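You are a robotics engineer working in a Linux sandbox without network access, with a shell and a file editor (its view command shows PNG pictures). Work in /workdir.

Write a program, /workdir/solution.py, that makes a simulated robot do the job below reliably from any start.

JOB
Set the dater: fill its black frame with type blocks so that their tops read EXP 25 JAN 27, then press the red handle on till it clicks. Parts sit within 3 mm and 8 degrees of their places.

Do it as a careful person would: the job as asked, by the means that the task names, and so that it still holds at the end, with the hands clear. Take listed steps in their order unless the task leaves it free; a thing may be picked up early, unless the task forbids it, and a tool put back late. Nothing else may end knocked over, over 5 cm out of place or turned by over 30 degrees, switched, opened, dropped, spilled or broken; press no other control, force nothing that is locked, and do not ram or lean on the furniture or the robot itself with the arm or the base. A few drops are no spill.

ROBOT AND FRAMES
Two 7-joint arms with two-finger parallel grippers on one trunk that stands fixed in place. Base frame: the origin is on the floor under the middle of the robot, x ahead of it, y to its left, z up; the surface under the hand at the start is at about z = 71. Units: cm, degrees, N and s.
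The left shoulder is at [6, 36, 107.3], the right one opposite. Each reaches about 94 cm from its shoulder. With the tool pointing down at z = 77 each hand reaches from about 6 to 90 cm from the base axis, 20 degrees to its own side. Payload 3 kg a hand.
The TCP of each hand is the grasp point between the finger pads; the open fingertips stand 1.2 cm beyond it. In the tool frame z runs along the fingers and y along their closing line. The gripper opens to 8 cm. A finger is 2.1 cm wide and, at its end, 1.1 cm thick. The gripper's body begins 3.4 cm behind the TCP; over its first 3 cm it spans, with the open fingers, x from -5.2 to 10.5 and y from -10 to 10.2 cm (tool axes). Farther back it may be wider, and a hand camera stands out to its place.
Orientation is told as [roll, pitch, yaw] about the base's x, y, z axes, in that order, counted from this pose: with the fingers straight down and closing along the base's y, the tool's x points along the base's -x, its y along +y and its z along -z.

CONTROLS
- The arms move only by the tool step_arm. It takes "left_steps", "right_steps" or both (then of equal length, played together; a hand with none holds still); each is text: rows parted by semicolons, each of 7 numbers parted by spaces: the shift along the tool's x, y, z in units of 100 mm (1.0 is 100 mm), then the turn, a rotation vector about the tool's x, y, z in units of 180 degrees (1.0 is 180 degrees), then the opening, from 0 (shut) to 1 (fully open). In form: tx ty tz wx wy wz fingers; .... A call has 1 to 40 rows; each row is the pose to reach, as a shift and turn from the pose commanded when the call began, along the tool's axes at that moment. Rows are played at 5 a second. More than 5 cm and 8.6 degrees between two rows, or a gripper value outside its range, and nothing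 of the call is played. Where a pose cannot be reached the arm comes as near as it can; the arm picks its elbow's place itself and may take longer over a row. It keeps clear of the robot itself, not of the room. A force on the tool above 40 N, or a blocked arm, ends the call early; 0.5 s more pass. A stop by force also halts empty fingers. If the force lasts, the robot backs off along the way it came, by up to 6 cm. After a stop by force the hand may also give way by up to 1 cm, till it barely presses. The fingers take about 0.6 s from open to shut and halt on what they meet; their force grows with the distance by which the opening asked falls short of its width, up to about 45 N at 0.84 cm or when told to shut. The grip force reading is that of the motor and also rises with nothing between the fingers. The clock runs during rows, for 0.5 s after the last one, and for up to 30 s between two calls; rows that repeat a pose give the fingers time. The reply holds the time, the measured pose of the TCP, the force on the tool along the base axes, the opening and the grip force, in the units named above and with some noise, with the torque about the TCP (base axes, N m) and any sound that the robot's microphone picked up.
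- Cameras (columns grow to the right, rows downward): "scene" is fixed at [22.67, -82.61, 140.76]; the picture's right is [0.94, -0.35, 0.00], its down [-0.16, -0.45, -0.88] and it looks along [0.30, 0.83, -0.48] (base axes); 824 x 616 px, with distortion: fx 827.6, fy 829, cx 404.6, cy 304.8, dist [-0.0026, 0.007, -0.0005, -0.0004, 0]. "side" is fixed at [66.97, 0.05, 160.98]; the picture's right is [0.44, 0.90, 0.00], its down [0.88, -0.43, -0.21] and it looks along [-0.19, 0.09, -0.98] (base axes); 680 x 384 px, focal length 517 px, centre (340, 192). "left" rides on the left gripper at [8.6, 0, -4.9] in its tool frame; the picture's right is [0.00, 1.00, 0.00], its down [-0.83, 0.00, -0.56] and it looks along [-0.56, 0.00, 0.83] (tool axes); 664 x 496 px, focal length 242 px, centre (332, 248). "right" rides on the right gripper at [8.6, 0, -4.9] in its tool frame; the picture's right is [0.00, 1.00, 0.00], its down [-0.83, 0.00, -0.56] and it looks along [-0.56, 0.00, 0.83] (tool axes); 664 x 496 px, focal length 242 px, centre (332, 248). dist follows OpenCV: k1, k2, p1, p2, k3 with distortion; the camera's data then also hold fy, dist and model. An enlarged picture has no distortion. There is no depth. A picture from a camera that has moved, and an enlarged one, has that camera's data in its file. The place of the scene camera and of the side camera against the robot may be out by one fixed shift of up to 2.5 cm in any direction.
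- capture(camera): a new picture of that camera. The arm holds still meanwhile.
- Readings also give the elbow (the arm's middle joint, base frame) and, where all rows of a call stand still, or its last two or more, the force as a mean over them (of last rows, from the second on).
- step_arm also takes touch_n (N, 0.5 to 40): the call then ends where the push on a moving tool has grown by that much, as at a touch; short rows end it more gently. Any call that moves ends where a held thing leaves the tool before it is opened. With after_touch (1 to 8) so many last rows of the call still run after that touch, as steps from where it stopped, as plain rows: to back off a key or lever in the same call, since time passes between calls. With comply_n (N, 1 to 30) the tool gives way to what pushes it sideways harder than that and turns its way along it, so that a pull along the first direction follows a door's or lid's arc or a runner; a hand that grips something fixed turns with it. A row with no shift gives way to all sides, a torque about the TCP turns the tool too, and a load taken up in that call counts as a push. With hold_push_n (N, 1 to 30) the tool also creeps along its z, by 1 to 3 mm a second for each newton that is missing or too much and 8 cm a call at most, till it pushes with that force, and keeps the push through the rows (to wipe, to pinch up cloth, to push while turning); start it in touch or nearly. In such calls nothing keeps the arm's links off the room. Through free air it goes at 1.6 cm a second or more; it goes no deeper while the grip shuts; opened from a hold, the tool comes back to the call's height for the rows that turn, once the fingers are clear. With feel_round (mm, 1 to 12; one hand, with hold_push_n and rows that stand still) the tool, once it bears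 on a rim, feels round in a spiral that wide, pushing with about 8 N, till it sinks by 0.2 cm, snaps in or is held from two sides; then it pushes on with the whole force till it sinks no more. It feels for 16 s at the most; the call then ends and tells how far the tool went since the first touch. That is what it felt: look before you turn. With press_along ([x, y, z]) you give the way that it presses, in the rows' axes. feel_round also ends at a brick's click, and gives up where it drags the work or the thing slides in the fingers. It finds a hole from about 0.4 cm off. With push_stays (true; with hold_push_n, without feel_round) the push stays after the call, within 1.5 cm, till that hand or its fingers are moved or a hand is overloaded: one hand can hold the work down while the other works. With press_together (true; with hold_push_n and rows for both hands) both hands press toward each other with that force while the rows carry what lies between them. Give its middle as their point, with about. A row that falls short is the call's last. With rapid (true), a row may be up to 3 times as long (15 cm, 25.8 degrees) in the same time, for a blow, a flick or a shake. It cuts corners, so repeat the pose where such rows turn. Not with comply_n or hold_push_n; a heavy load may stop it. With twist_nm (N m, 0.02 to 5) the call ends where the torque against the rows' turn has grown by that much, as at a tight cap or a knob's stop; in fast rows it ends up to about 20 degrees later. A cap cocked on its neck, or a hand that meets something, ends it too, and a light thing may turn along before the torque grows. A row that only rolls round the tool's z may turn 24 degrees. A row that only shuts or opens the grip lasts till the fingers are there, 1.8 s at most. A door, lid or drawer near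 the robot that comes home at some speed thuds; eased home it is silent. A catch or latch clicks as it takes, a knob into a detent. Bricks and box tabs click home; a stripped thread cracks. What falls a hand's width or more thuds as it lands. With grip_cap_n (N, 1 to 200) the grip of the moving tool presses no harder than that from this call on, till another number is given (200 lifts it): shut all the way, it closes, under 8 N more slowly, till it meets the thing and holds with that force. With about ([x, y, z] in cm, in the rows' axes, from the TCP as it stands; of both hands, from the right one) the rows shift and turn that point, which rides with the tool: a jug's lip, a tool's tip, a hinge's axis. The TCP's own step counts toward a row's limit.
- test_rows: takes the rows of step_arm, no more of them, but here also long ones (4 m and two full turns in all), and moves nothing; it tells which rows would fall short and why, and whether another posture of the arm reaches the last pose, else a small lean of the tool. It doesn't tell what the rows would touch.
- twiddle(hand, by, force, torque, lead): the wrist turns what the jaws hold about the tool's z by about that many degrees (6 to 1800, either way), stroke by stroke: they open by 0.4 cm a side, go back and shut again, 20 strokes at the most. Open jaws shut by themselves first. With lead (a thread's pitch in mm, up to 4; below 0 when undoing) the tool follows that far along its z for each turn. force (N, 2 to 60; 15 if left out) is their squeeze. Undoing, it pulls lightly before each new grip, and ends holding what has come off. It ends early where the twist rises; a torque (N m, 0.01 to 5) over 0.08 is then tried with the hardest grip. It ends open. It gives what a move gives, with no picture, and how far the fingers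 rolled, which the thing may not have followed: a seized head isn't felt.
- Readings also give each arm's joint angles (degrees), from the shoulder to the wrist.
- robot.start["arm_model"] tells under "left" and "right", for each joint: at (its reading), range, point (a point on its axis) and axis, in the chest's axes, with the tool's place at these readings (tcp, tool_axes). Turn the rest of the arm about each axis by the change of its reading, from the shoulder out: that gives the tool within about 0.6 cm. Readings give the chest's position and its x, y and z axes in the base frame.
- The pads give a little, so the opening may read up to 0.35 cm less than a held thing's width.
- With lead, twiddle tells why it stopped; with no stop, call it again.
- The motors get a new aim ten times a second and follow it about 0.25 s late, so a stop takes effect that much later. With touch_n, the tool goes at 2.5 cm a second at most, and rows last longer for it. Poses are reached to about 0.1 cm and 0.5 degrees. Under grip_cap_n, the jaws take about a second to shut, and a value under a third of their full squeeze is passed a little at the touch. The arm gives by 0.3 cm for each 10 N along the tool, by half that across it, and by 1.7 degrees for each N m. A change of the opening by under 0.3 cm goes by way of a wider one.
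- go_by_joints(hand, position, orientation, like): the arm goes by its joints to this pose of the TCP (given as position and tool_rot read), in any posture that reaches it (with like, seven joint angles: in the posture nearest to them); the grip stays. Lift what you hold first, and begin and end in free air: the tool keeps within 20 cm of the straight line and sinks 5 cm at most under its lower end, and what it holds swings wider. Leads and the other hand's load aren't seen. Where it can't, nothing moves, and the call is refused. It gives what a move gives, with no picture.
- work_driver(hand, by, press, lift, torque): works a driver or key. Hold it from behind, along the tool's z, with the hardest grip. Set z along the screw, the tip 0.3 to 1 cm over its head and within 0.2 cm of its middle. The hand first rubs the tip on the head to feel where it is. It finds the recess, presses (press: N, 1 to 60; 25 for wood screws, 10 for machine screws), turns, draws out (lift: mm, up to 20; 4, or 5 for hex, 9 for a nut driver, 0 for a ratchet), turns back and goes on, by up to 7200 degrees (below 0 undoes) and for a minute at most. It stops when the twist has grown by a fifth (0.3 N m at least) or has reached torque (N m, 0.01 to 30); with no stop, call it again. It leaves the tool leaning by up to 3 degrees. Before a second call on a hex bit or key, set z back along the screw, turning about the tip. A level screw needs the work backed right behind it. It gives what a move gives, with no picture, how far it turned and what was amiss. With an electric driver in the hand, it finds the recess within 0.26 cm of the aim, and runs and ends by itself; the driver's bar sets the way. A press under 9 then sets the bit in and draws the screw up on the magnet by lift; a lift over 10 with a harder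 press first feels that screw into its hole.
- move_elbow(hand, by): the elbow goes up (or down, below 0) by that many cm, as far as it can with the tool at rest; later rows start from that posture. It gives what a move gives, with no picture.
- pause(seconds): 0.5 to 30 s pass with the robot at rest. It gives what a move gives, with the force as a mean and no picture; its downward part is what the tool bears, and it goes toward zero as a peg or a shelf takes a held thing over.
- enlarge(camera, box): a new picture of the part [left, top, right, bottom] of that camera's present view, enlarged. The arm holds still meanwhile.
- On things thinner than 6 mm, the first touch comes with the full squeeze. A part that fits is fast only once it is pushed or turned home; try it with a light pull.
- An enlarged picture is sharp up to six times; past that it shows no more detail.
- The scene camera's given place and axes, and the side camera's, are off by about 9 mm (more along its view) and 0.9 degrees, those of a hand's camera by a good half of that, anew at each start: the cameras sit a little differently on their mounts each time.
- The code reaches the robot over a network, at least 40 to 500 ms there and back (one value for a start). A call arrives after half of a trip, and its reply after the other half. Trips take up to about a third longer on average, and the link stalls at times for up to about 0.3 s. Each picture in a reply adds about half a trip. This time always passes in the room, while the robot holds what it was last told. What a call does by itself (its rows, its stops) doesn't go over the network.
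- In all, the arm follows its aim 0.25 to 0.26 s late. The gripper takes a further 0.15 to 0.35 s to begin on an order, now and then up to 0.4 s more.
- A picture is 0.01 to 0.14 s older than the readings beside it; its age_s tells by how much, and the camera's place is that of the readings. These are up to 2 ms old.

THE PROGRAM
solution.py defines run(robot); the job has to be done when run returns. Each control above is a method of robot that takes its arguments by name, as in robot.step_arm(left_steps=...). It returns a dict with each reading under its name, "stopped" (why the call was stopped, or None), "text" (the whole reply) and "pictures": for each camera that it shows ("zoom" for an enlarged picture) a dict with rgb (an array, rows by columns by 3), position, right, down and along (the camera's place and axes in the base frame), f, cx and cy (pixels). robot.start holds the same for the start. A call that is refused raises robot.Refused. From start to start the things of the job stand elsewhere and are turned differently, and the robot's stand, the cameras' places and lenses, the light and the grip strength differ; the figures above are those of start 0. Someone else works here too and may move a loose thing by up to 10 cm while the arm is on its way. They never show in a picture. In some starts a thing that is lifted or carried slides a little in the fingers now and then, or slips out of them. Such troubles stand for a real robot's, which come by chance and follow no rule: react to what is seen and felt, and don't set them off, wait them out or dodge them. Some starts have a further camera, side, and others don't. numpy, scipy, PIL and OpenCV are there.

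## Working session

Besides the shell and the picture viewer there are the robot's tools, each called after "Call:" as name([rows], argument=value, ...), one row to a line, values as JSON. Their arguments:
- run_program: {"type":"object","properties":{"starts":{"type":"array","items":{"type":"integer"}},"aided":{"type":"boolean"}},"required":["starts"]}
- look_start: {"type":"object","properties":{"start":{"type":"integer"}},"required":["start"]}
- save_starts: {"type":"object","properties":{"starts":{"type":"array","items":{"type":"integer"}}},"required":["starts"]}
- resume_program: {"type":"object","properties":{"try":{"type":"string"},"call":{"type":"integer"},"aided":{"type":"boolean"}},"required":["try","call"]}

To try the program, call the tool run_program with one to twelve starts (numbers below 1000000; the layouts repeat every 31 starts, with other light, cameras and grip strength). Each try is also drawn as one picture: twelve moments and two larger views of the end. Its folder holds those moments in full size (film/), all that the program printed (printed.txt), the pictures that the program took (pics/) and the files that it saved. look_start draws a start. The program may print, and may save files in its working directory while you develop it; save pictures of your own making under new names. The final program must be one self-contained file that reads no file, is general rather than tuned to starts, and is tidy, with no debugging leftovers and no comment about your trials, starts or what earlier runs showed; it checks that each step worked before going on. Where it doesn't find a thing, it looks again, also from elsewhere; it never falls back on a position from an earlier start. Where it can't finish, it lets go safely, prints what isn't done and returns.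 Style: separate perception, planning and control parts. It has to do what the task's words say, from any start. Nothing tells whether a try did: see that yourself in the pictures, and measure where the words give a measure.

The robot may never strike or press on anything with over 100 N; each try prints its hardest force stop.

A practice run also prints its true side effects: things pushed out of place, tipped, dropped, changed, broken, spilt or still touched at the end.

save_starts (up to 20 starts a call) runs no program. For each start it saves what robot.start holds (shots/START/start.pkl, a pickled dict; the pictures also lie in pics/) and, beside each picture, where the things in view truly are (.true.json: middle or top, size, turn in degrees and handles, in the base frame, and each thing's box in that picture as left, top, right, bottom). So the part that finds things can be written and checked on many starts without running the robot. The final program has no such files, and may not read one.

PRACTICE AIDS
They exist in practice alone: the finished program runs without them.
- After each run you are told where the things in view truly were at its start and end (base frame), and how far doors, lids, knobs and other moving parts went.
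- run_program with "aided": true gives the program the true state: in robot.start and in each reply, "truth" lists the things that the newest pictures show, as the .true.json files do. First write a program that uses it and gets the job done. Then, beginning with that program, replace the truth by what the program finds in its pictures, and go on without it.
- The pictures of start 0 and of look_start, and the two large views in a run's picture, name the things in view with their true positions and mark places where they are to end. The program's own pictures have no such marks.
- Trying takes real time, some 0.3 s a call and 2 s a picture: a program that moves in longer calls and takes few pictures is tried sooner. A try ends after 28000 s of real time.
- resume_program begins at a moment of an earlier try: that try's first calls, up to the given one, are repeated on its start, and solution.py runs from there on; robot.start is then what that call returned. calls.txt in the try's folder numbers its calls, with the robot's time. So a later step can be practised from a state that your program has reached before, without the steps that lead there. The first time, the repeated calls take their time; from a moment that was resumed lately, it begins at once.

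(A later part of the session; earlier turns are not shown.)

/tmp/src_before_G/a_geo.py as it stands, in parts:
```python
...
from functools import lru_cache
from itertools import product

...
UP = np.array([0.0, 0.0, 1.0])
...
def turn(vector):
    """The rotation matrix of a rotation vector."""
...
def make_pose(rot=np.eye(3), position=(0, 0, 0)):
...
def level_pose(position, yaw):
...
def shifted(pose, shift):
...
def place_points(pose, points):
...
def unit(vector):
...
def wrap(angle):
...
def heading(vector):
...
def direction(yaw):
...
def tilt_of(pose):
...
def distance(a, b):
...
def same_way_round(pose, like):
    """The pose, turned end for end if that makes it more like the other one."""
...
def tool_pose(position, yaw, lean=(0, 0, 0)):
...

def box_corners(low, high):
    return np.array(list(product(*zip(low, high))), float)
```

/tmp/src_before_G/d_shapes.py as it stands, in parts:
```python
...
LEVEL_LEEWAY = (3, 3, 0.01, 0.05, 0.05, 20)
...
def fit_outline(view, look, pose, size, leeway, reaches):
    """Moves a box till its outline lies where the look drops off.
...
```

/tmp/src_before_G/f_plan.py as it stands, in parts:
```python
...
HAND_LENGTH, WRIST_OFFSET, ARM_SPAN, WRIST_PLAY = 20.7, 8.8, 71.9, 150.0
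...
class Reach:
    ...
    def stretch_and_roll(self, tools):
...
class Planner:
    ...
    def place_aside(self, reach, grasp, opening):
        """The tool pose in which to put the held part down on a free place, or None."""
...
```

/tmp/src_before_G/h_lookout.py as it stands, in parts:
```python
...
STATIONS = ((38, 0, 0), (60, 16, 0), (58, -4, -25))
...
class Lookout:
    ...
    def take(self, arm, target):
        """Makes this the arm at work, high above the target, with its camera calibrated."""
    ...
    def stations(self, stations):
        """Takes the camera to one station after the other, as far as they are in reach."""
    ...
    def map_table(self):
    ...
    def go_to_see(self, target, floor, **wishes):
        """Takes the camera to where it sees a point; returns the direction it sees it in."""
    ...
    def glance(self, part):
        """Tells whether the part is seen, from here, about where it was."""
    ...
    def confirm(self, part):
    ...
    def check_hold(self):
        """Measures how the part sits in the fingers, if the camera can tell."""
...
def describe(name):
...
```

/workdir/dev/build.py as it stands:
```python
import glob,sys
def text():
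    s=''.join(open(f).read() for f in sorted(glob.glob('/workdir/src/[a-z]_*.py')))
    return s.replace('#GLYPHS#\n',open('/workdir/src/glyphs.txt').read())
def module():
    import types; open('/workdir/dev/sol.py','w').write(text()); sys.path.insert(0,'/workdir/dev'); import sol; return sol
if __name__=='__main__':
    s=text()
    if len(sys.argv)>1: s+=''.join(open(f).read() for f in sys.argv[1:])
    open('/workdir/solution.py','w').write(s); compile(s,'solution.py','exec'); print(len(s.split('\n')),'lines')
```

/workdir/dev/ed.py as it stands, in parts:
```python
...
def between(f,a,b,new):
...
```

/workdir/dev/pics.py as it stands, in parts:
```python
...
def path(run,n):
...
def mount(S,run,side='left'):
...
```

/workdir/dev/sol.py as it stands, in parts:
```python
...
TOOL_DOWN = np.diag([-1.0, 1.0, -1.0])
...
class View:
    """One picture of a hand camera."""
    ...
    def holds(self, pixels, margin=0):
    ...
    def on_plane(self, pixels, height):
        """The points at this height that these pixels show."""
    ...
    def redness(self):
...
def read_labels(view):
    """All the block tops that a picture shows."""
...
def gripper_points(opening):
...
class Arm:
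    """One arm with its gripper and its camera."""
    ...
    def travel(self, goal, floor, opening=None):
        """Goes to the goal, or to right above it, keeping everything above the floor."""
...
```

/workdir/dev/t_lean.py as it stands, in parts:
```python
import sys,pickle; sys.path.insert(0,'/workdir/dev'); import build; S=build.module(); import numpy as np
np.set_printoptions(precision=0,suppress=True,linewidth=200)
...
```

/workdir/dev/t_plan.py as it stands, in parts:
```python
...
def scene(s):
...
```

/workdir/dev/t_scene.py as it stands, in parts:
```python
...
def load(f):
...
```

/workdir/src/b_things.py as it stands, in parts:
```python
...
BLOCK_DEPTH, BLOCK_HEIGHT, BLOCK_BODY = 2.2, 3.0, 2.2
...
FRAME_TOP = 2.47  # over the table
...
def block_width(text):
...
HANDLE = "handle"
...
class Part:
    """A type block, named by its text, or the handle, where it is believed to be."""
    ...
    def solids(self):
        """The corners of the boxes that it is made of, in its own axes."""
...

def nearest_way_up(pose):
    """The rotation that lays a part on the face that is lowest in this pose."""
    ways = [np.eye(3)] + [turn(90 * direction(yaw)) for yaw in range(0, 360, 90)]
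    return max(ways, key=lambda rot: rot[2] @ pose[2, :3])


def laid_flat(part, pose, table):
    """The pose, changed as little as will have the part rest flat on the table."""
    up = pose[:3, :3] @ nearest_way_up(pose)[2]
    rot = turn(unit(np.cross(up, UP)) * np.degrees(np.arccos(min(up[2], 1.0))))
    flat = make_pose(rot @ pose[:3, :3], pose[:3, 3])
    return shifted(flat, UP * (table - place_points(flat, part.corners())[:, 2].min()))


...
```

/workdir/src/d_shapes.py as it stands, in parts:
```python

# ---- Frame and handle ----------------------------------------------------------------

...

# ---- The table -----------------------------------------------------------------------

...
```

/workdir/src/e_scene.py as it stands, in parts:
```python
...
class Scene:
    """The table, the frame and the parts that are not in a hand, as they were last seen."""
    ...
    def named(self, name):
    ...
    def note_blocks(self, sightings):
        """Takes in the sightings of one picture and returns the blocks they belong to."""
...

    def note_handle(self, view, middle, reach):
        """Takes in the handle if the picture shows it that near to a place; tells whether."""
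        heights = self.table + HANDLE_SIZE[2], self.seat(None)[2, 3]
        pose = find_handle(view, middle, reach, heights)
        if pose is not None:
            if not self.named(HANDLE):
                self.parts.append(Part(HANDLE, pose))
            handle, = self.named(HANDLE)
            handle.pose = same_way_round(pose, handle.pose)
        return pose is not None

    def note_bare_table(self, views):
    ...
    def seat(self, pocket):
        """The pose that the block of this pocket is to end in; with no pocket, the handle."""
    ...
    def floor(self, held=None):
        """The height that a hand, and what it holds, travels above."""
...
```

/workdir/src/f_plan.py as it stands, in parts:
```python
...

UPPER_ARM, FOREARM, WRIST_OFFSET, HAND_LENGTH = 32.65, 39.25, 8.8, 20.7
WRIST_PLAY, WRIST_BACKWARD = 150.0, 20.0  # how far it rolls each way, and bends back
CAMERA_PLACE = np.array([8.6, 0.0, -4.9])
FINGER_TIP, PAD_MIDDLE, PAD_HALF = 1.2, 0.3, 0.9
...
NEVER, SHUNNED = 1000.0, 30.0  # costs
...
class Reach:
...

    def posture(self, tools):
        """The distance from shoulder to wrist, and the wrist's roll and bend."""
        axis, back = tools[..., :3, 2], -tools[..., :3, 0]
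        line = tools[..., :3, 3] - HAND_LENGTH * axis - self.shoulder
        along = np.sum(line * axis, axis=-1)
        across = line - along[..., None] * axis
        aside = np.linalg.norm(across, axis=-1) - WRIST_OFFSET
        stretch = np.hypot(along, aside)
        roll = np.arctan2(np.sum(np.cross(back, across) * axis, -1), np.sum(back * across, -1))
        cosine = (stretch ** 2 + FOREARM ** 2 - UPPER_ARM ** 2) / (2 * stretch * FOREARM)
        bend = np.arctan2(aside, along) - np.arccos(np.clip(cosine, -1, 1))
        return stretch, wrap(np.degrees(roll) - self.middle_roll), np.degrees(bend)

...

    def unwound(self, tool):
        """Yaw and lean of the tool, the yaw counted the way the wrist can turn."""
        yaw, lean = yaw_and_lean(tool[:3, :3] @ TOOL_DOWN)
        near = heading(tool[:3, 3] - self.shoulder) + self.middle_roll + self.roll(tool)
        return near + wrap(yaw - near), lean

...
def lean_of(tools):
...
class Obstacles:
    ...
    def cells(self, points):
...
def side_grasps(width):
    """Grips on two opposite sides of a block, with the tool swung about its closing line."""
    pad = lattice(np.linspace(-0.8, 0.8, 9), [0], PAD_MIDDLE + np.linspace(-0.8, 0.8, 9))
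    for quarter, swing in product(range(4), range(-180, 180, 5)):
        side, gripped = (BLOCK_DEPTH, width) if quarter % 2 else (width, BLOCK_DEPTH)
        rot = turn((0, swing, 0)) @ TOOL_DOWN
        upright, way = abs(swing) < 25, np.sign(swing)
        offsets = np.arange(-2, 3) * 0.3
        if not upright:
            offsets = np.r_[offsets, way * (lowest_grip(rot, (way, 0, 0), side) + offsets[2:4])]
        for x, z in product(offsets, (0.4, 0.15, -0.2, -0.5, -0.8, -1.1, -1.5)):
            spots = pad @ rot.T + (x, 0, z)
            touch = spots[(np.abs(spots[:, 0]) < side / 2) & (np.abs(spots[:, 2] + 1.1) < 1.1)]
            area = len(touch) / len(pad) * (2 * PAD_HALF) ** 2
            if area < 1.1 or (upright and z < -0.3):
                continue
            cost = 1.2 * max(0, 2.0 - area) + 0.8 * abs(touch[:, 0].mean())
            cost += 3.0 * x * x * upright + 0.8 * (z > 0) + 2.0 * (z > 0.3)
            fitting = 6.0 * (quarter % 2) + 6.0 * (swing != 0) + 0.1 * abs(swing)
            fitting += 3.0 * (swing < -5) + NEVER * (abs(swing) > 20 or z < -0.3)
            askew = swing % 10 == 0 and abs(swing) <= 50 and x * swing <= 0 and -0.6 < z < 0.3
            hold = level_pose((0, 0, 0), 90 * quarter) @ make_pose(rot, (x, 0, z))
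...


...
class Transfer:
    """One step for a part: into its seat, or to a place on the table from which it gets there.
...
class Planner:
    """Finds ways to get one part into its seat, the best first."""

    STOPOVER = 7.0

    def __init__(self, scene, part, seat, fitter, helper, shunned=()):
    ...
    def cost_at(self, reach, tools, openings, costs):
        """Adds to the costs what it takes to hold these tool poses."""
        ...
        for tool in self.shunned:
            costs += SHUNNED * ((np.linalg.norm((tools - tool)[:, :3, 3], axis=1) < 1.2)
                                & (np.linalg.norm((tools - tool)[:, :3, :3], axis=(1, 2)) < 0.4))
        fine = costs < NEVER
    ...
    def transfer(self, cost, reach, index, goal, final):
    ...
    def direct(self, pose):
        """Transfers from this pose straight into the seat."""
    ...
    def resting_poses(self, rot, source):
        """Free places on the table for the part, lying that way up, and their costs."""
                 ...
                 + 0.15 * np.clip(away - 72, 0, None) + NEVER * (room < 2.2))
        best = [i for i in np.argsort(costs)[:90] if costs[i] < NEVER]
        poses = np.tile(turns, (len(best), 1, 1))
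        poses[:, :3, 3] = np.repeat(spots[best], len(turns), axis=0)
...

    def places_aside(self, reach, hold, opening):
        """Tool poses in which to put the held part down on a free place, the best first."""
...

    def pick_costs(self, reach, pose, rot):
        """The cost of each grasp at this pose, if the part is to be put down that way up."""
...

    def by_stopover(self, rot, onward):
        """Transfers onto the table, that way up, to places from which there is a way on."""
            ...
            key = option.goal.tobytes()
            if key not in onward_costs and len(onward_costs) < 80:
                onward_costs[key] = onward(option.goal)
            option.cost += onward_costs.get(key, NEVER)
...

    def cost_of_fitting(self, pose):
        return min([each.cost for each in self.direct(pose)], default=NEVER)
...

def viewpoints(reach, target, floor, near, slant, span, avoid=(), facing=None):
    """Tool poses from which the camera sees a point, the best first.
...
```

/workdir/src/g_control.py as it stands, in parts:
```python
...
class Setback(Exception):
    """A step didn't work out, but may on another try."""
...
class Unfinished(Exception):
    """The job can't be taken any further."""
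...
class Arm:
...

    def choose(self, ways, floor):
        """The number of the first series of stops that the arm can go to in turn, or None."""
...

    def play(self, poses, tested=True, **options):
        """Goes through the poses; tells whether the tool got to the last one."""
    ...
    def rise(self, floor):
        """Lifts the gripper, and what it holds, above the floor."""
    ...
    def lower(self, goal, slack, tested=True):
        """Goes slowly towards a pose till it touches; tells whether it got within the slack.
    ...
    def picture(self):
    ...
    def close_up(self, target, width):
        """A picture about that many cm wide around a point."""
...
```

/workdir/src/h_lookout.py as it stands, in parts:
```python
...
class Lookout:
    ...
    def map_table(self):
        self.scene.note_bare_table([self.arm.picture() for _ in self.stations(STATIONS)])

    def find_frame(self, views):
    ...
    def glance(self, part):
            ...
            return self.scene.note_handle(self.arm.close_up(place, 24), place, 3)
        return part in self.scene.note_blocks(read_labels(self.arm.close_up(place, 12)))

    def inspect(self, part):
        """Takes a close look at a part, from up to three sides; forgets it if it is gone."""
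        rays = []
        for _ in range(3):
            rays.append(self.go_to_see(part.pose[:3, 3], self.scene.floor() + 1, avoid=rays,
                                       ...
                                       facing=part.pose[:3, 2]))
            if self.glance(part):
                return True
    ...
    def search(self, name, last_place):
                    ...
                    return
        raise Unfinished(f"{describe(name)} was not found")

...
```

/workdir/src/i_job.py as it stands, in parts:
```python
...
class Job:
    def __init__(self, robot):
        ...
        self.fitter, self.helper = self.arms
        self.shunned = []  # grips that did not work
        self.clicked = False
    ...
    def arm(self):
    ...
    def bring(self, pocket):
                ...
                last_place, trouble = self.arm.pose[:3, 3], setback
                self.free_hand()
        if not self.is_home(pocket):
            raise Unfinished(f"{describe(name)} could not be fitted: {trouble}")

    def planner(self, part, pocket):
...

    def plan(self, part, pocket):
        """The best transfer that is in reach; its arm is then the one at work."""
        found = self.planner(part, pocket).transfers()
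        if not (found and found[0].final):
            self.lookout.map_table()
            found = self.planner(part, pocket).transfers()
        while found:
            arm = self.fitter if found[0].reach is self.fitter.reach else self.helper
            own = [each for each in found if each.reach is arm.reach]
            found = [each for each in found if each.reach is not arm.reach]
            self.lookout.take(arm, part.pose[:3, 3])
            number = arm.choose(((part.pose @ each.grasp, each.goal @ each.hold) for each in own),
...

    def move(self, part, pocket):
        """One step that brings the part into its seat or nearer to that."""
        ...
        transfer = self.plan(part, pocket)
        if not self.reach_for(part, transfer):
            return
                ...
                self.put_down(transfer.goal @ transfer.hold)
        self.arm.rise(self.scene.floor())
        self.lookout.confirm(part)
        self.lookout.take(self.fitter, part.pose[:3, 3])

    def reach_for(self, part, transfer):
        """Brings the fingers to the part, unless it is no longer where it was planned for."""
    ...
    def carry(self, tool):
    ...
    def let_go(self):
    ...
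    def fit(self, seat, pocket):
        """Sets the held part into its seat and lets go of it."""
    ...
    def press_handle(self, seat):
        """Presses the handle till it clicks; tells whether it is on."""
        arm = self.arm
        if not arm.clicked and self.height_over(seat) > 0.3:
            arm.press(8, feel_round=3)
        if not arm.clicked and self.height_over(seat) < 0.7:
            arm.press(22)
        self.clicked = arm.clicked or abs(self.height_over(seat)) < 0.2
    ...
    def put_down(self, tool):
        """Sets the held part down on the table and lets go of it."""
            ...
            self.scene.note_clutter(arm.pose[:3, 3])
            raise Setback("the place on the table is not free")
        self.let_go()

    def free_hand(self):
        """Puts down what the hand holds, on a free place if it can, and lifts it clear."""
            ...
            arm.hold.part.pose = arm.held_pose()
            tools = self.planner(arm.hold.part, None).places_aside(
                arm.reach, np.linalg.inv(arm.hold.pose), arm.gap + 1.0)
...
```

```bash
cd /workdir && cat > /tmp/e.py <<'EOF'
import sys; sys.path.insert(0,'/workdir/dev'); from ed import *
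sub('a_geo.py','import product','import combinations, product')
sub('a_geo.py','def box_corners','''def crossing(start_a, through_a, start_b, through_b):
    """The point nearest to two lines, and how far apart they pass."""
    a, b = through_a - start_a, through_b - start_b
    s, t = np.linalg.lstsq(np.c_[a, -b], start_b - start_a, rcond=None)[0]
    a, b = start_a + s * a, start_b + t * b
    return (a + b) / 2, np.linalg.norm(a - b)


def box_corners''')
between('b_things.py','def nearest_way_up','def laid_flat','''STANDING = np.eye(3)
LYING = [turn(90 * direction(yaw)) for yaw in range(0, 360, 90)]
UPTURNED = turn((180, 0, 0))


def nearest_way_up(pose):
    """The rotation that lays a part on the face that is lowest in this pose."""
    return max([STANDING, *LYING, UPTURNED], key=lambda rot: rot[2] @ pose[2, :3])


def quarter_turns(pose):
    """How many quarter turns it takes to stand a part up."""
    return round(tilt_of(pose) / 90)


''')
# ---- perception of upturned blocks
sub('d_shapes.py','# ---- Frame and handle ----------------------------------------------------------------','# ---- Frame, handle and upturned blocks -----------------------------------------------')
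sub('d_shapes.py','''# ---- The table ----''','''def upturned_blocks(view, text, top):
    """The poses of blocks that stand on their tops at this height, told by their red type."""
    look, size = 4 * view.redness(), (block_width(text) - 0.5, BLOCK_DEPTH - 0.7, 0.3)
    foot = top + BLOCK_HEIGHT
    for patch in cv2.findContours(np.uint8(look > 0.5), cv2.RETR_LIST, cv2.CHAIN_APPROX_NONE)[0]:
        middle, sides, yaw = cv2.minAreaRect(np.float32(view.on_plane(patch[:, 0], foot)[:, :2]))
        if 0.7 < np.prod(sides) / np.prod(size[:2]) < 2.4:
            fits = [fit_outline(view, look, level_pose((*middle, foot), yaw + quarter), size,
                                np.array(LEVEL_LEEWAY), (0.4, 0.2, 0.1)) for quarter in (0, 90)]
            pose, agreed = max(fits, key=lambda fit: fit[1])
            if agreed > 0.7:
                yield pose @ make_pose(UPTURNED, -UP * BLOCK_HEIGHT)


# ---- The table ----''')
sub('e_scene.py','''    def note_handle(''','''    def note_upturned(self, views, text):
        """Takes in a block that two of the views show standing on its top."""
        spots = [(view, pose) for view in views for pose in upturned_blocks(view, text, self.table)]
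        foot, found = UP * BLOCK_HEIGHT, []
        for (view_a, a), (view_b, b) in combinations(spots, 2):
            if distance(view_a.pose, view_b.pose) > 8:
                place, miss = crossing(view_a.pose[:3, 3], a[:3, 3] + foot,
                                       view_b.pose[:3, 3], b[:3, 3] + foot)
                if miss < 0.3 and -0.3 < (place - foot)[2] - self.table < FRAME_TOP + 0.3:
                    found.append((miss, make_pose(a[:3, :3], place - foot)))
        if found:
            pose = min(found, key=lambda each: each[0])[1]
            self.parts.append(Part(text, pose))

    def follow_upturned(self, view, block):
        """Corrects the pose of an upturned block; tells whether the view shows it."""
        for pose in upturned_blocks(view, block.name, block.pose[2, 3]):
            if distance(pose, block.pose) < 2.0:
                block.pose = same_way_round(pose, block.pose)
                return True
        return False

    def note_handle(''')
# ---- reach
sub('f_plan.py','''UPPER_ARM, FOREARM, WRIST_OFFSET, HAND_LENGTH = 32.65, 39.25, 8.8, 20.7
WRIST_PLAY, WRIST_BACKWARD = 150.0, 20.0  # how far it rolls each way, and bends back
''','''HAND_LENGTH, WRIST_OFFSET, ARM_SPAN, WRIST_PLAY = 20.7, 8.8, 71.9, 150.0
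''')
between('f_plan.py','    def posture','    def unwound','''    def stretch_and_roll(self, tools):
        axis, back = tools[..., :3, 2], -tools[..., :3, 0]
        line = tools[..., :3, 3] - HAND_LENGTH * axis - self.shoulder
        along = np.sum(line * axis, axis=-1)
        across = line - along[..., None] * axis
        stretch = np.hypot(along, np.linalg.norm(across, axis=-1) - WRIST_OFFSET)
        roll = np.arctan2(np.sum(np.cross(back, across) * axis, -1), np.sum(back * across, -1))
        return stretch, wrap(np.degrees(roll) - self.middle_roll)

    def roll(self, tools):
        return self.stretch_and_roll(tools)[1]

    def wrist_sags(self, tools):
        """Whether the tool points so far outward that the wrist may sink to its level."""
        outward = unit((tools[..., :3, 3] - self.shoulder) * (1, 1, 0))
        return (lean_of(tools) > 43) & (np.sum(tools[..., :3, 2] * outward, axis=-1) > 0.3)

    def cost(self, tools):
        stretch, roll = self.stretch_and_roll(tools)
        spare, play = ARM_SPAN - stretch, WRIST_PLAY - np.abs(roll)
        return (0.6 * np.clip(2.0 - spare, 0, 2) + 0.04 * np.clip(25 - play, 0, 25)
                + NEVER * ((spare < 0.25) | (play < 0) | self.wrist_sags(tools)))

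''')
sub('f_plan.py','[:, :3, 3], axis=1) < 1.2)','[:, :3, 3], axis=1) < 5)')
sub('f_plan.py','    STOPOVER = 7.0\n','    STOPOVER, QUARTER_TURN = 7.0, 14.0  # costs\n')
sub('f_plan.py','''        best = [i for i in np.argsort(costs)[:90] if costs[i] < NEVER]
''','''        roomy = np.argsort(costs + np.clip(12 - room, 0, None))[:150:5]
        best = [i for i in np.union1d(np.argsort(costs)[:80], roomy) if costs[i] < NEVER]
''')
between('f_plan.py','    def places_aside','    def pick_costs','''    def place_aside(self, reach, hold, opening):
        """The tool pose in which to put the held part down on a free place, or None."""
        pose = self.part.pose
        rests, costs = self.resting_poses(nearest_way_up(pose), pose[:3, 3])
        costs += 0.3 * (3 - np.sum(rests[:, :3, :3] * pose[:3, :3], axis=(1, 2)))
        costs = self.cost_at(reach, rests @ hold, np.full(len(rests), opening), costs)
        return rests[costs.argmin()] @ hold if np.any(costs < NEVER) else None

''')
sub('f_plan.py','def by_stopover(self, rot, onward):','def by_stopover(self, rot):')
sub('f_plan.py','''len(onward_costs) < 80:
                onward_costs[key] = onward(option.goal)''','''len(onward_costs) < (80 if rot is STANDING else 30):
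                onward_costs[key] = self.onward_cost(option.goal)''')
between('f_plan.py','    def cost_of_fitting','def viewpoints','''    def onward_cost(self, pose):
        """The cost of getting the part from this pose into its seat; a guess unless it stands."""
        if quarter_turns(pose) == 0:
            return min([each.cost for each in self.direct(pose)], default=NEVER)
        return quarter_turns(pose) * self.QUARTER_TURN + min(
            self.pick_costs(self.fitter, pose, rot).min() for rot in next_ways_up(pose))

    def drag_ways(self):
        """Shifts over the table that take the part to where there is more room, with costs."""
        obstacles, corners = self.obstacles, place_points(self.part.pose, self.part.corners())
        middle = corners.mean(axis=0)
        outline = np.vstack([middle + t * (corners - middle) for t in (0.3, 0.6, 0.9)])
        shifts = np.array([length * direction(yaw) for yaw in range(0, 360, 15)
                           for length in (2, 4, 6.5, 9)])
        steps = np.linspace(0.1, 1, 12)[:, None, None, None] * shifts[:, None]
        swept, ends = obstacles.cells(outline + steps), obstacles.cells(middle + shifts)
        costs = (0.2 * np.linalg.norm(shifts, axis=1) + 20 * obstacles.clutter[swept].mean((0, 2))
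                 + np.clip(4.0 - obstacles.room[ends], 0, None) + NEVER * (obstacles.room[ends] < 1)
                 + NEVER * (obstacles.heights[swept] > corners[:, 2].min() + 0.3).any((0, 2)))
        return [(shifts[i], costs[i]) for i in np.argsort(costs)[:25] if costs[i] < NEVER]

    def by_dragging(self):
        """Transfers that pull a hemmed-in part, under the fingertips, to where it can be taken."""
        pose, found = self.part.pose, []
        body = place_points(pose, self.part.solids()[0])
        tip = (*body.mean(axis=0)[:2], place_points(pose, self.part.corners())[:, 2].max())
        tools = np.array([tool_pose(tip + UP * FINGER_TIP, yaw) for yaw in range(0, 360, 15)])
        for shift, cost in self.drag_ways():
            goal = shifted(pose, shift)
            cost += self.pick_costs(self.fitter, goal, nearest_way_up(pose)).min()
            costs = np.full(len(tools), cost + 2 * self.STOPOVER
                            + quarter_turns(pose) * self.QUARTER_TURN)
            for share in (0, 0.5, 1):
                costs = self.cost_at(self.fitter, make_pose(position=share * shift) @ tools,
                                     np.zeros(len(tools)), costs)
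            grasp = np.linalg.inv(pose) @ tools[costs.argmin()]
            found.append(Transfer(costs.min(), self.fitter, grasp, grasp, 0, 0, goal, False))
        return [each for each in found if each.cost < NEVER]

    def transfers(self):
        """Into the seat; else to a free place, turned more upright or as it is; else dragged."""
        pose, found = self.part.pose, self.direct(self.part.pose)
        turning = quarter_turns(pose) * self.QUARTER_TURN

        def none_below(cost):
            return all(each.cost > cost for each in found)

        if none_below(self.STOPOVER):
            for rot in next_ways_up(pose):
                found += self.by_stopover(rot)
        if turning and none_below(turning + 2 * self.STOPOVER):
            found += self.by_stopover(nearest_way_up(pose))
        if self.part.name != HANDLE and none_below(turning + 4 * self.STOPOVER):
            found += self.by_dragging()
        return sorted(found, key=lambda each: each.cost)


def next_ways_up(pose):
    return LYING if quarter_turns(pose) == 2 else [STANDING]


''')
# ---- control
between('g_control.py','    def choose','    def play','')
between('i_job.py','    def plan(self','    def move','''    def plan(self, part, pocket):
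        """The best transfer for this part; the table is looked over before it is relied on."""
        found = self.planner(part, pocket).transfers()
        if not (found and found[0].final):
            self.lookout.map_table()
            found = self.planner(part, pocket).transfers()
        if not found:
            raise Unfinished(f"there is no way to get hold of {describe(part.name)}")
        return found[0]

''')
sub('i_job.py','''        if not self.reach_for(part, transfer):''','''        arm = self.fitter if transfer.reach is self.fitter.reach else self.helper
        self.lookout.take(arm, part.pose[:3, 3])
        if not self.reach_for(part, transfer):''')
sub('i_job.py','''        self.arm.rise(self.scene.floor())
        self.lookout.confirm(part)''','''        arm.rise(self.scene.floor())
        self.lookout.confirm(part)''')
between('i_job.py','            tools = self.planner(arm.hold.part, None)','        arm.rise(self.scene.floor())\n\n    def withdraw','''            tool = self.planner(arm.hold.part, None).place_aside(
                arm.reach, np.linalg.inv(arm.hold.pose), arm.gap + 1.0)
            with suppress(Setback, Dropped):
                if tool is None or last_try:
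                    arm.lower(shifted(arm.aim, UP * (self.scene.table - arm.aim[2, 3])), 0, False)
                    self.let_go()
                else:
                    self.put_down(tool)
''')
sub('i_job.py','''        arm = self.arm
        self.carry(tool)
        self.lookout.check_hold()
        rest =''','''        arm = self.arm
        self.shunned.append(tool)
        self.carry(tool)
        self.lookout.check_hold()
        rest =''')
sub('i_job.py','''            raise Setback("the place on the table is not free")
''','''            raise Setback("the place on the table is not free")
        self.shunned.pop()
''')
sub('i_job.py','# grips that did not work','# tool poses that did not work')
sub('i_job.py','''                self.free_hand()
        if not self.is_home''','''                self.free_hand()
                self.lookout.map_table()
        if not self.is_home''')
# ---- lookout
sub('h_lookout.py','''        self.scene.note_bare_table([self.arm.picture() for _ in self.stations(STATIONS)])
''','''        """Sees anew where the table is bare and where the handle stands."""
        views = [self.arm.picture() for _ in self.stations(STATIONS)]
        for handle in self.scene.named(HANDLE):
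            any(self.scene.note_handle(view, handle.pose[:3, 3], 12) for view in views[::-1])
        self.scene.note_bare_table(views)
''')
sub('h_lookout.py','''        return part in self.scene.note_blocks(read_labels(self.arm.close_up(place, 12)))
''','''        view = self.arm.close_up(place, 12)
        if quarter_turns(part.pose) == 2:
            return self.scene.follow_upturned(view, part)
        return part in self.scene.note_blocks(read_labels(view))
''')
between('h_lookout.py','''        rays = []
        for _ in range(3):''','            if self.glance(part)','''        rays, lying = [], quarter_turns(part.pose) == 1
        for _ in range(3):
            rays.append(self.go_to_see(part.pose[:3, 3], self.scene.floor() + 1, avoid=rays,
                                       slant=50 if lying else 35,
                                       span=20 if part.name == HANDLE else 15,
                                       facing=part.pose[:3, 2] if lying else UP))
''')
between('h_lookout.py','''            rays = []
            for _ in range(5):''','        raise Unfinished(f"{describe(name)} was not','''            rays, views = [], []
            for _ in range(5):
                rays.append(self.go_to_see(place, scene.table + 11, avoid=rays, slant=45, span=22))
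                if name == HANDLE:
                    scene.note_handle(self.arm.picture(), place, 16)
                else:
                    views.append(self.arm.close_up(place, 30))
                    scene.note_blocks(read_labels(views[-1]))
                if len(scene.named(name)) > known:
                    return
            scene.note_upturned(views, name)
            if len(scene.named(name)) > known:
                return
''')
EOF
python3 /tmp/e.py && export OMP_NUM_THREADS=1 OPENBLAS_NUM_THREADS=1 && cat > /tmp/u.py <<'EOF'
import sys; sys.path.insert(0,'/workdir/dev'); from t_scene import *; import pics
for run,t0,table in (('022_start48',77,70.95),('022_start31',110,70.9),('022_start34',81,70.98),('022_start52',82,71.05),('022_start40',86,70.96)):
    ns=[int(l.split()[0]) for l in open(f'runs/{run}/calls.txt') if l.split()[-1]=='enlarge' and float(l.split()[1])>t0][:5]
    vs=[S.View(pics.load(run,n),pics.mount(S,run)) for n in ns]; sc=S.Scene(); sc.table=table; t=time.time(); sc.note_upturned(vs,'2')
    print(run,[len(list(S.upturned_blocks(v,'2',table))) for v in vs],[(p.pose[:3,3],S.heading(p.pose[:3,0])) for p in sc.parts],'%.1fs'%(time.time()-t))
def seq(sc,b,k):
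    out=[]; t0=time.time()
    for it in range(5):
        P=S.Planner(sc,b,sc.seat(k),L,R).transfers()
        if not P: out.append('NONE'); break
        p=P[0]; out.append('%s%.1f l%d>%d t%d w%.1f %s'%('' if p.reach is L else 'R',p.cost,S.lean_of(b.pose@p.grasp),S.lean_of(p.goal@p.hold),S.tilt_of(p.goal),p.width,p.goal[:2,3])); b.pose=p.goal
        if p.final: break
    print('%.0fs'%(time.time()-t0),' | '.join(out),flush=True)
for f in ('34/scene1','37/scene1','37/scene5','40/scene1','40/scene2','43/scene1','43/scene4','45/scene1'):
    print(f,end=' '); seq(*load(f'runs/022_start{f}.pkl'))
sc,b,k=load('runs/022_start43/scene4.pkl'); b.pose=S.level_pose((73,1,71),30)@S.make_pose(S.UPTURNED); seq(sc,b,k)
EOF
timeout 570 python3 /tmp/u.py
```

```text
022_start48 [1, 1, 1, 1, 1] [(array([62.2,  6.3, 71. ]), np.float64(150.15894067059466))] 1.9s
022_start31 [1, 0, 1, 0, 0] [(array([63.8,  7.3, 71.5]), np.float64(126.9530220181242))] 3.3s
022_start34 [0, 0, 0, 0, 0] [] 0.1s
022_start52 [0, 0, 0, 0, 0] [] 0.4s
022_start40 [0, 0, 1, 0, 0] [] 1.5s
34/scene1 13s 38.2 l0>0 t90 w0.0 [68.1  1.7] | 40.4 l0>0 t89 w3.0 [79. 26.] | 22.8 l30>59 t0 w2.2 [83.5 21.5] | 0.8 l0>0 t0 w2.2 [71.5 16.5]
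37/scene1 28s 42.0 l0>0 t89 w0.0 [52.5 15.5] | 40.9 l0>0 t89 w0.0 [50.5 14.9] | 40.9 l0>0 t89 w0.0 [49.1 13.5] | 40.8 l0>0 t89 w0.0 [47.7 12.1] | 40.7 l0>0 t89 w0.0 [46.3 10.7]
37/scene5 5s 22.4 l29>59 t0 w2.2 [65.5  6.5] | 1.4 l0>0 t0 w2.2 [63.2 22.3]
40/scene1 2s R25.7 l29>59 t0 w2.2 [61.  -5.5] | 1.4 l0>0 t0 w2.2 [63.2 15.2]
40/scene2 11s 30.7 l0>0 t90 w0.0 [61.3 -5.4] | 31.2 l0>0 t89 w2.2 [61. -7.] | 21.0 l35>55 t0 w2.2 [76.  18.5] | 1.4 l0>0 t0 w2.2 [63.2 15.2]
43/scene1 10s 42.0 l14>15 t89 w3.0 [74.5  2. ] | R28.0 l30>59 t0 w2.2 [74.5  0.5] | 0.0 l0>0 t0 w2.2 [75.1 12.8]
43/scene4 3s R24.0 l34>54 t0 w2.2 [71.5  0.5] | 0.7 l0>0 t0 w2.2 [75.1 12.8]
45/scene1 5s 19.0 l35>55 t0 w1.4 [77.5 35. ] | 0.0 l0>0 t0 w2.2 [64.5 23.5]
60s 44.6 l0>0 t180 w0.0 [73.5  2.9] | 45.0 l0>0 t180 w0.0 [71.8  1.9] | 45.0 l0>0 t180 w0.0 [73.5  2.9] | 45.0 l0>0 t180 w0.0 [71.8  1.9] | 45.0 l0>0 t180 w0.0 [73.5  2.9]
```

```bash
cd /workdir && cat > /tmp/e.py <<'EOF'
import sys; sys.path.insert(0,'/workdir/dev'); from ed import *
sub('f_plan.py','''        for x, z in product(offsets, (0.4, 0.15, -0.2, -0.5, -0.8, -1.1, -1.5)):
''','''        depths = (0.4, 0.15, -0.2, -0.5, -0.8, -1.1, -1.5) if abs(swing) < 115 else (
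            -0.5, -0.8, -1.1, -1.5, -1.8, -2.1)
        for x, z in product(offsets, depths):
''')
between('f_plan.py','    def by_dragging','    def transfers','''    def cost_of_taking(self, pose):
        return self.pick_costs(self.fitter, pose, nearest_way_up(pose)).min()

    def by_dragging(self):
        """Transfers that pull a hemmed-in part, under the fingertips, to where it can be taken."""
        pose, found = self.part.pose, []
        body = place_points(pose, self.part.solids()[0])
        tip = (*body.mean(axis=0)[:2], place_points(pose, self.part.corners())[:, 2].max())
        tools = np.array([tool_pose(tip + UP * FINGER_TIP, yaw) for yaw in range(0, 360, 15)])
        for shift, cost in self.drag_ways():
            goal = shifted(pose, shift)
            costs = np.full(len(tools), cost + self.cost_of_taking(goal))
            for share in (0, 0.5, 1):
                costs = self.cost_at(self.fitter, make_pose(position=share * shift) @ tools,
                                     np.zeros(len(tools)), costs)
            grasp = np.linalg.inv(pose) @ tools[costs.argmin()]
            found.append(Transfer(costs.min(), self.fitter, grasp, grasp, 0, 0, goal, False))
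        return found

''')
between('f_plan.py','    def transfers','def next_ways_up','''    def transfers(self):
        """Into the seat; else to a free place, turned more upright or as it is; else dragged."""
        pose, found = self.part.pose, self.direct(self.part.pose)
        if not found or found[0].cost > self.STOPOVER:
            for rot in next_ways_up(pose):
                found += self.by_stopover(rot)
        usual = quarter_turns(pose) * self.QUARTER_TURN + 2 * self.STOPOVER
        if quarter_turns(pose) and all(each.cost > usual for each in found):
            found += self.by_stopover(nearest_way_up(pose))
        if self.part.name != HANDLE and all(each.cost > usual + self.STOPOVER for each in found):
            worth = min(self.cost_of_taking(pose) - self.STOPOVER, NEVER) if found else NEVER
            found = [each for each in self.by_dragging() if each.cost < worth] or found
        return sorted(found, key=lambda each: each.cost)


''')
EOF
python3 /tmp/e.py && export OMP_NUM_THREADS=1 OPENBLAS_NUM_THREADS=1 && sed -i '2,5d' /tmp/u.py && timeout 570 python3 /tmp/u.py; python3 dev/t_scene.py runs/022_start37/scene1.pkl runs/022_start43/scene1.pkl runs/022_start40/scene2.pkl
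```

```text
34/scene1 13s 10.2 l0>0 t90 w0.0 [68.1  1.7] | 40.4 l0>0 t89 w3.0 [79. 26.] | 22.8 l30>59 t0 w2.2 [83.5 21.5] | 0.8 l0>0 t0 w2.2 [71.5 16.5]
37/scene1 11s 14.0 l0>0 t89 w0.0 [52.5 15.5] | 45.8 l3>30 t89 w3.0 [67. 11.] | 20.1 l30>59 t0 w2.2 [79.  39.5] | 0.0 l0>0 t0 w2.2 [64.4 23.6]
37/scene5 5s 22.4 l29>59 t0 w2.2 [65.5  6.5] | 1.4 l0>0 t0 w2.2 [63.2 22.3]
40/scene1 2s R25.7 l29>59 t0 w2.2 [61.  -5.5] | 1.4 l0>0 t0 w2.2 [63.2 15.2]
40/scene2 10s 2.7 l0>0 t90 w0.0 [61.3 -5.4] | 31.2 l0>0 t89 w2.2 [61. -7.] | 21.0 l35>55 t0 w2.2 [76.  18.5] | 1.4 l0>0 t0 w2.2 [63.2 15.2]
43/scene1 12s 42.0 l14>15 t89 w3.0 [74.5  2. ] | R28.0 l30>59 t0 w2.2 [74.5  0.5] | 0.0 l0>0 t0 w2.2 [75.1 12.8]
43/scene4 2s R24.0 l34>54 t0 w2.2 [71.5  0.5] | 0.7 l0>0 t0 w2.2 [75.1 12.8]
45/scene1 4s 19.0 l35>55 t0 w1.4 [77.5 35. ] | 0.0 l0>0 t0 w2.2 [64.5 23.5]
67s 42.2 l0>0 t179 w1.4 [74.5  3.5] | 49.8 l0>0 t180 w1.4 [82. 23.] | 48.7 l0>0 t180 w1.4 [82. 23.] | 48.7 l0>0 t180 w1.4 [82. 23.] | 48.7 l0>0 t180 w1.4 [82. 23.]
```

```bash
cd /workdir && export OMP_NUM_THREADS=1 OPENBLAS_NUM_THREADS=1 && cat > /tmp/v.py <<'EOF'
import sys; sys.path.insert(0,'/workdir/dev'); from t_scene import *
sc,b,k=load('runs/022_start43/scene4.pkl'); b.pose=S.level_pose((82,23,71),30)@S.make_pose(S.UPTURNED)
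P=S.Planner(sc,b,sc.seat(k),L,R); G=P.grasps
for rot in S.LYING:
    c=P.pick_costs(L,b.pose,rot); i=c.argmin(); print(c.min(),(c<1000).sum(),G.tools[i,:3,3],G.costs[i],S.lean_of(b.pose@G.tools[i]),G.widths[i])
    t=time.time(); f=sorted(P.by_stopover(rot),key=lambda e:e.cost); print('   ',len(f),f and (f[0].cost,f[0].goal[:3,3],P.onward_cost(f[0].goal)),time.time()-t)
EOF
python3 /tmp/v.py
```

```text
1001.0 0 [-0.3  0.  -1.5] 7.894919286223336e-17 0.0 2.2
    0 [] 0.1741621494293213
1001.0 0 [-0.3  0.  -1.5] 7.894919286223336e-17 0.0 2.2
    0 [] 0.17208266258239746
17.925898302485127 4 [-0.  -0.9 -2.1] 0.709517374763485 35.0 1.4
    0 [] 0.8592653274536133
1001.0 0 [-0.3  0.  -1.5] 7.894919286223336e-17 0.0 2.2
    0 [] 0.1647815704345703
```

```bash
cd /workdir && export OMP_NUM_THREADS=1 OPENBLAS_NUM_THREADS=1 && cat >> /tmp/v.py <<'EOF'
rot=S.LYING[2]; c=P.pick_costs(L,b.pose,rot)
for i in np.flatnonzero(c<1000):
    rests,rc=P.resting_poses(rot,b.pose[:3,3]); T=rests@G.holds[i]
    print(c[i],G.tools[i,:3,3],'lean',S.lean_of(T[0]),'z',T[0,2,3]-sc.table,'reach ok',(L.cost(T)<1000).sum(),'obst ok',(P.obstacles.cost(T,np.full(len(T),G.openings[i]))<1000).sum(),len(T), 'lowest',S.place_points(T[0],S.gripper_points(2.6))[:,2].min()-sc.table,'pick lowest',S.place_points(b.pose@G.tools[i],S.gripper_points(2.6))[:,2].min()-sc.table)
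    t=P.cost_at(L,T,np.full(len(T),G.openings[i]),rc); o=np.argsort(t)[:60]; print(t[o[::6]],[round(P.onward_cost(rests[j])) for j in o[::3]])
EOF
python3 /tmp/v.py | tail -8
```

```text
24.303414154250582 [-0.  -0.9 -1.8] lean 55.000000000000014 z 2.0084013701246874 reach ok 21 obst ok 1453 1901 lowest 0.3053471426078431 pick lowest 0.22125158707089554
[  15.3   26.  1003.8 1003.8 1004.  1004.1 1004.1 1004.2 1004.2 1004.3] [1015, 1015, 1015, 1015, 1015, 1015, 1015, 1015, 1015, 1015, 1015, 1016, 1015, 1016, 1015, 1015, 1015, 1015, 1016, 1016]
25.303414154250582 [-0.  -0.9 -1.8] lean 55.000000000000014 z 2.0084013701246874 reach ok 21 obst ok 1454 1901 lowest 0.3053471426078431 pick lowest 0.22125158707089554
[  15.3   26.  1003.8 1003.8 1004.  1004.1 1004.1 1004.2 1004.2 1004.3] [1015, 1015, 1015, 1015, 1015, 1015, 1015, 1015, 1015, 1015, 1015, 1016, 1015, 1016, 1015, 1015, 1015, 1015, 1016, 1016]
17.925898302485127 [-0.  -0.9 -2.1] lean 55.000000000000014 z 2.0084013701246874 reach ok 21 obst ok 1450 1901 lowest 0.3053471426078431 pick lowest 0.5212515870708927
[  15.3   26.1 1003.8 1003.8 1004.  1004.1 1004.1 1004.2 1004.2 1004.3] [1015, 1015, 1015, 1015, 1015, 1015, 1015, 1015, 1015, 1015, 1015, 1016, 1015, 1015, 1016, 1015, 1015, 1015, 1015, 1016]
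18.925898302485127 [-0.  -0.9 -2.1] lean 55.000000000000014 z 2.0084013701246874 reach ok 21 obst ok 1451 1901 lowest 0.3053471426078431 pick lowest 0.5212515870708927
[  15.3   26.1 1003.8 1003.8 1004.  1004.1 1004.1 1004.2 1004.2 1004.3] [1015, 1015, 1015, 1015, 1015, 1015, 1015, 1015, 1015, 1015, 1015, 1016, 1015, 1015, 1016, 1015, 1015, 1015, 1015, 1016]
```

```bash
cd /workdir && cat > dev/x_lean.py <<'EOF'

import pickle
def run(robot):
    arm, other = Arm(robot, 'left'), Arm(robot, 'right'); other.travel(other.parking, 91); rng = np.random.default_rng(1); out = []
    last = {}
    old = arm.read
    def read(r): last.update(r); old(r)
    arm.read = read
    while len(out) < 60:
        p = np.array([rng.uniform(60, 88), rng.uniform(-8, 40), 85.0]); rel = rng.uniform(20, 70) * rng.choice([1, 1, -1])
        T = level_pose(p, heading(p - arm.reach.shoulder) + rel + 180) @ make_pose(turn((0, 58, 0)) @ TOOL_DOWN)
        s, roll = arm.reach.stretch_and_roll(T)
        if s > 70 or abs(roll) > 150: continue
        try:
            arm.travel(level_pose((62, 15, 90), rng.uniform(-150, 60)) @ make_pose(turn((0, -33, 0)) @ TOOL_DOWN), 80)
        except Setback:
            robot.go_by_joints(hand='left', position=[55, 24, 100], orientation=[0, 0, 0], like=robot.start['left_joint angles']); read(robot.pause(seconds=0.5)); arm.aim = arm.pose; continue
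        try: arm.travel(T, 80); ok = True
        except Setback: ok = False
        d = dict(T=T, ok=ok, q=last['left_joint angles'], pose=arm.pose, rel=rel)
        try: r = robot.move_elbow(hand='left', by=20); read(r); d.update(q2=last['left_joint angles'], pose2=arm.pose, text=r['text'])
        except robot.Refused as e: d.update(text='REFUSED ' + str(e))
        out.append(d)
    pickle.dump((out, robot.start['arm_model']), open('lean.pkl', 'wb'))
EOF
python3 dev/build.py dev/x_lean.py
```

```text
2021 lines
```

Call:
run_program(starts=[0], aided=true)

```text
start 0: the program ran to its end; ended at 861 s after 447 calls; force stops 0; side effects: none; picture: runs/024_start0/film.png
truly, at the start (base frame, cm): exp type block middle [54.8, -1.1, 72.9], turned -135.0 degrees; two type block middle [62.5, -5.2, 72.5], turned -114.0 degrees; five type block middle [57.2, 15.6, 72.5], turned -51.0 degrees; jan type block middle [74.8, 5.1, 72.5], turned -69.0 degrees; two type block middle [61.8, -11.3, 72.5], turned -4.0 degrees; seven type block middle [79.4, 10.1, 72.5], turned -134.0 degrees; dater handle middle [74.9, 15.1, 73.8], turned -151.0 degrees; kitchen scale tare button middle [65.0, -17.6, 72.9], slid to -0.0 (shut 0.0, open 0.2); kitchen scale middle [75.0, -19.8, 71.9], turned -135.0 degrees; one type block middle [53.0, 5.7, 72.9], turned -135.0 degrees; dater frame middle [69.6, 21.6, 72.8], turned -135.0 degrees; jun type block middle [58.9, 3.1, 72.9], turned -135.0 degrees; three type block middle [51.1, -4.8, 72.9], turned -135.0 degrees; order card middle [83.8, -8.1, 71.0], turned -47.0 degrees; ink pad middle [86.6, -37.1, 71.8], turned -135.0 degrees; card offcut middle [91.2, -17.7, 71.0], turned -115.0 degrees
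truly, at the end (base frame, cm): exp type block middle [54.8, -1.1, 72.9], turned -135.0 degrees; two type block middle [62.5, -5.2, 72.5], turned -114.0 degrees; five type block middle [57.2, 15.6, 72.5], turned -51.0 degrees; jan type block middle [74.8, 5.1, 72.5], turned -69.0 degrees; two type block middle [61.8, -11.3, 72.5], turned -4.0 degrees; seven type block middle [79.4, 10.1, 72.5], turned -134.0 degrees; dater handle middle [74.9, 15.1, 73.8], turned -151.0 degrees; jun type block middle [58.9, 3.1, 72.9], turned -135.0 degrees; one type block middle [53.0, 5.7, 72.9], turned -135.0 degrees; dater frame middle [69.6, 21.6, 72.8], turned -135.0 degrees; three type block middle [51.1, -4.8, 72.9], turned -135.0 degrees; black marker pen middle [82.0, 4.5, 71.9], turned 135.0 degrees; marker cap middle [85.6, 7.8, 72.0], turned 134.0 degrees; kitchen scale tare button middle [65.0, -17.6, 72.9], slid to -0.0 (shut 0.0, open 0.2); order card middle [83.8, -8.1, 71.0], turned -47.0 degrees; kitchen scale middle [75.0, -19.8, 71.9], turned -135.0 degrees
truly, parts that move: kitchen scale tare button slides from 0 (shut) to 2 (open) mm: -0 at the start, -0 to -0 on the way, -0 at the end; top cabinet drawer slides from 0 (shut) to 455 (open) mm: 0 at the start, 0 to 0 on the way, 0 at the end; right front corner flap tab turns from 0 (shut) to 60 (open) degrees: 0 at the start, 0 to 0 on the way, 0 at the end; right front corner flap turns from 0 (shut) to 90 (open) degrees: 0 at the start, 0 to 0 on the way, 0 at the end; right front corner flap turns from 0 (shut) to 90 (open) degrees: 0 at the start, 0 to 0 on the way, 0 at the end; front wall turns from 0 (shut) to 90 (open) degrees: 0 at the start, 0 to 0 on the way, 0 at the end; right side wall front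 tab turns from 0 (shut) to 60 (open) degrees: -0 at the start, -0 to -0 on the way, -0 at the end; right front corner flap turns from 0 (shut) to 90 (open) degrees: 0 at the start, 0 to 0 on the way, 0 at the end
```

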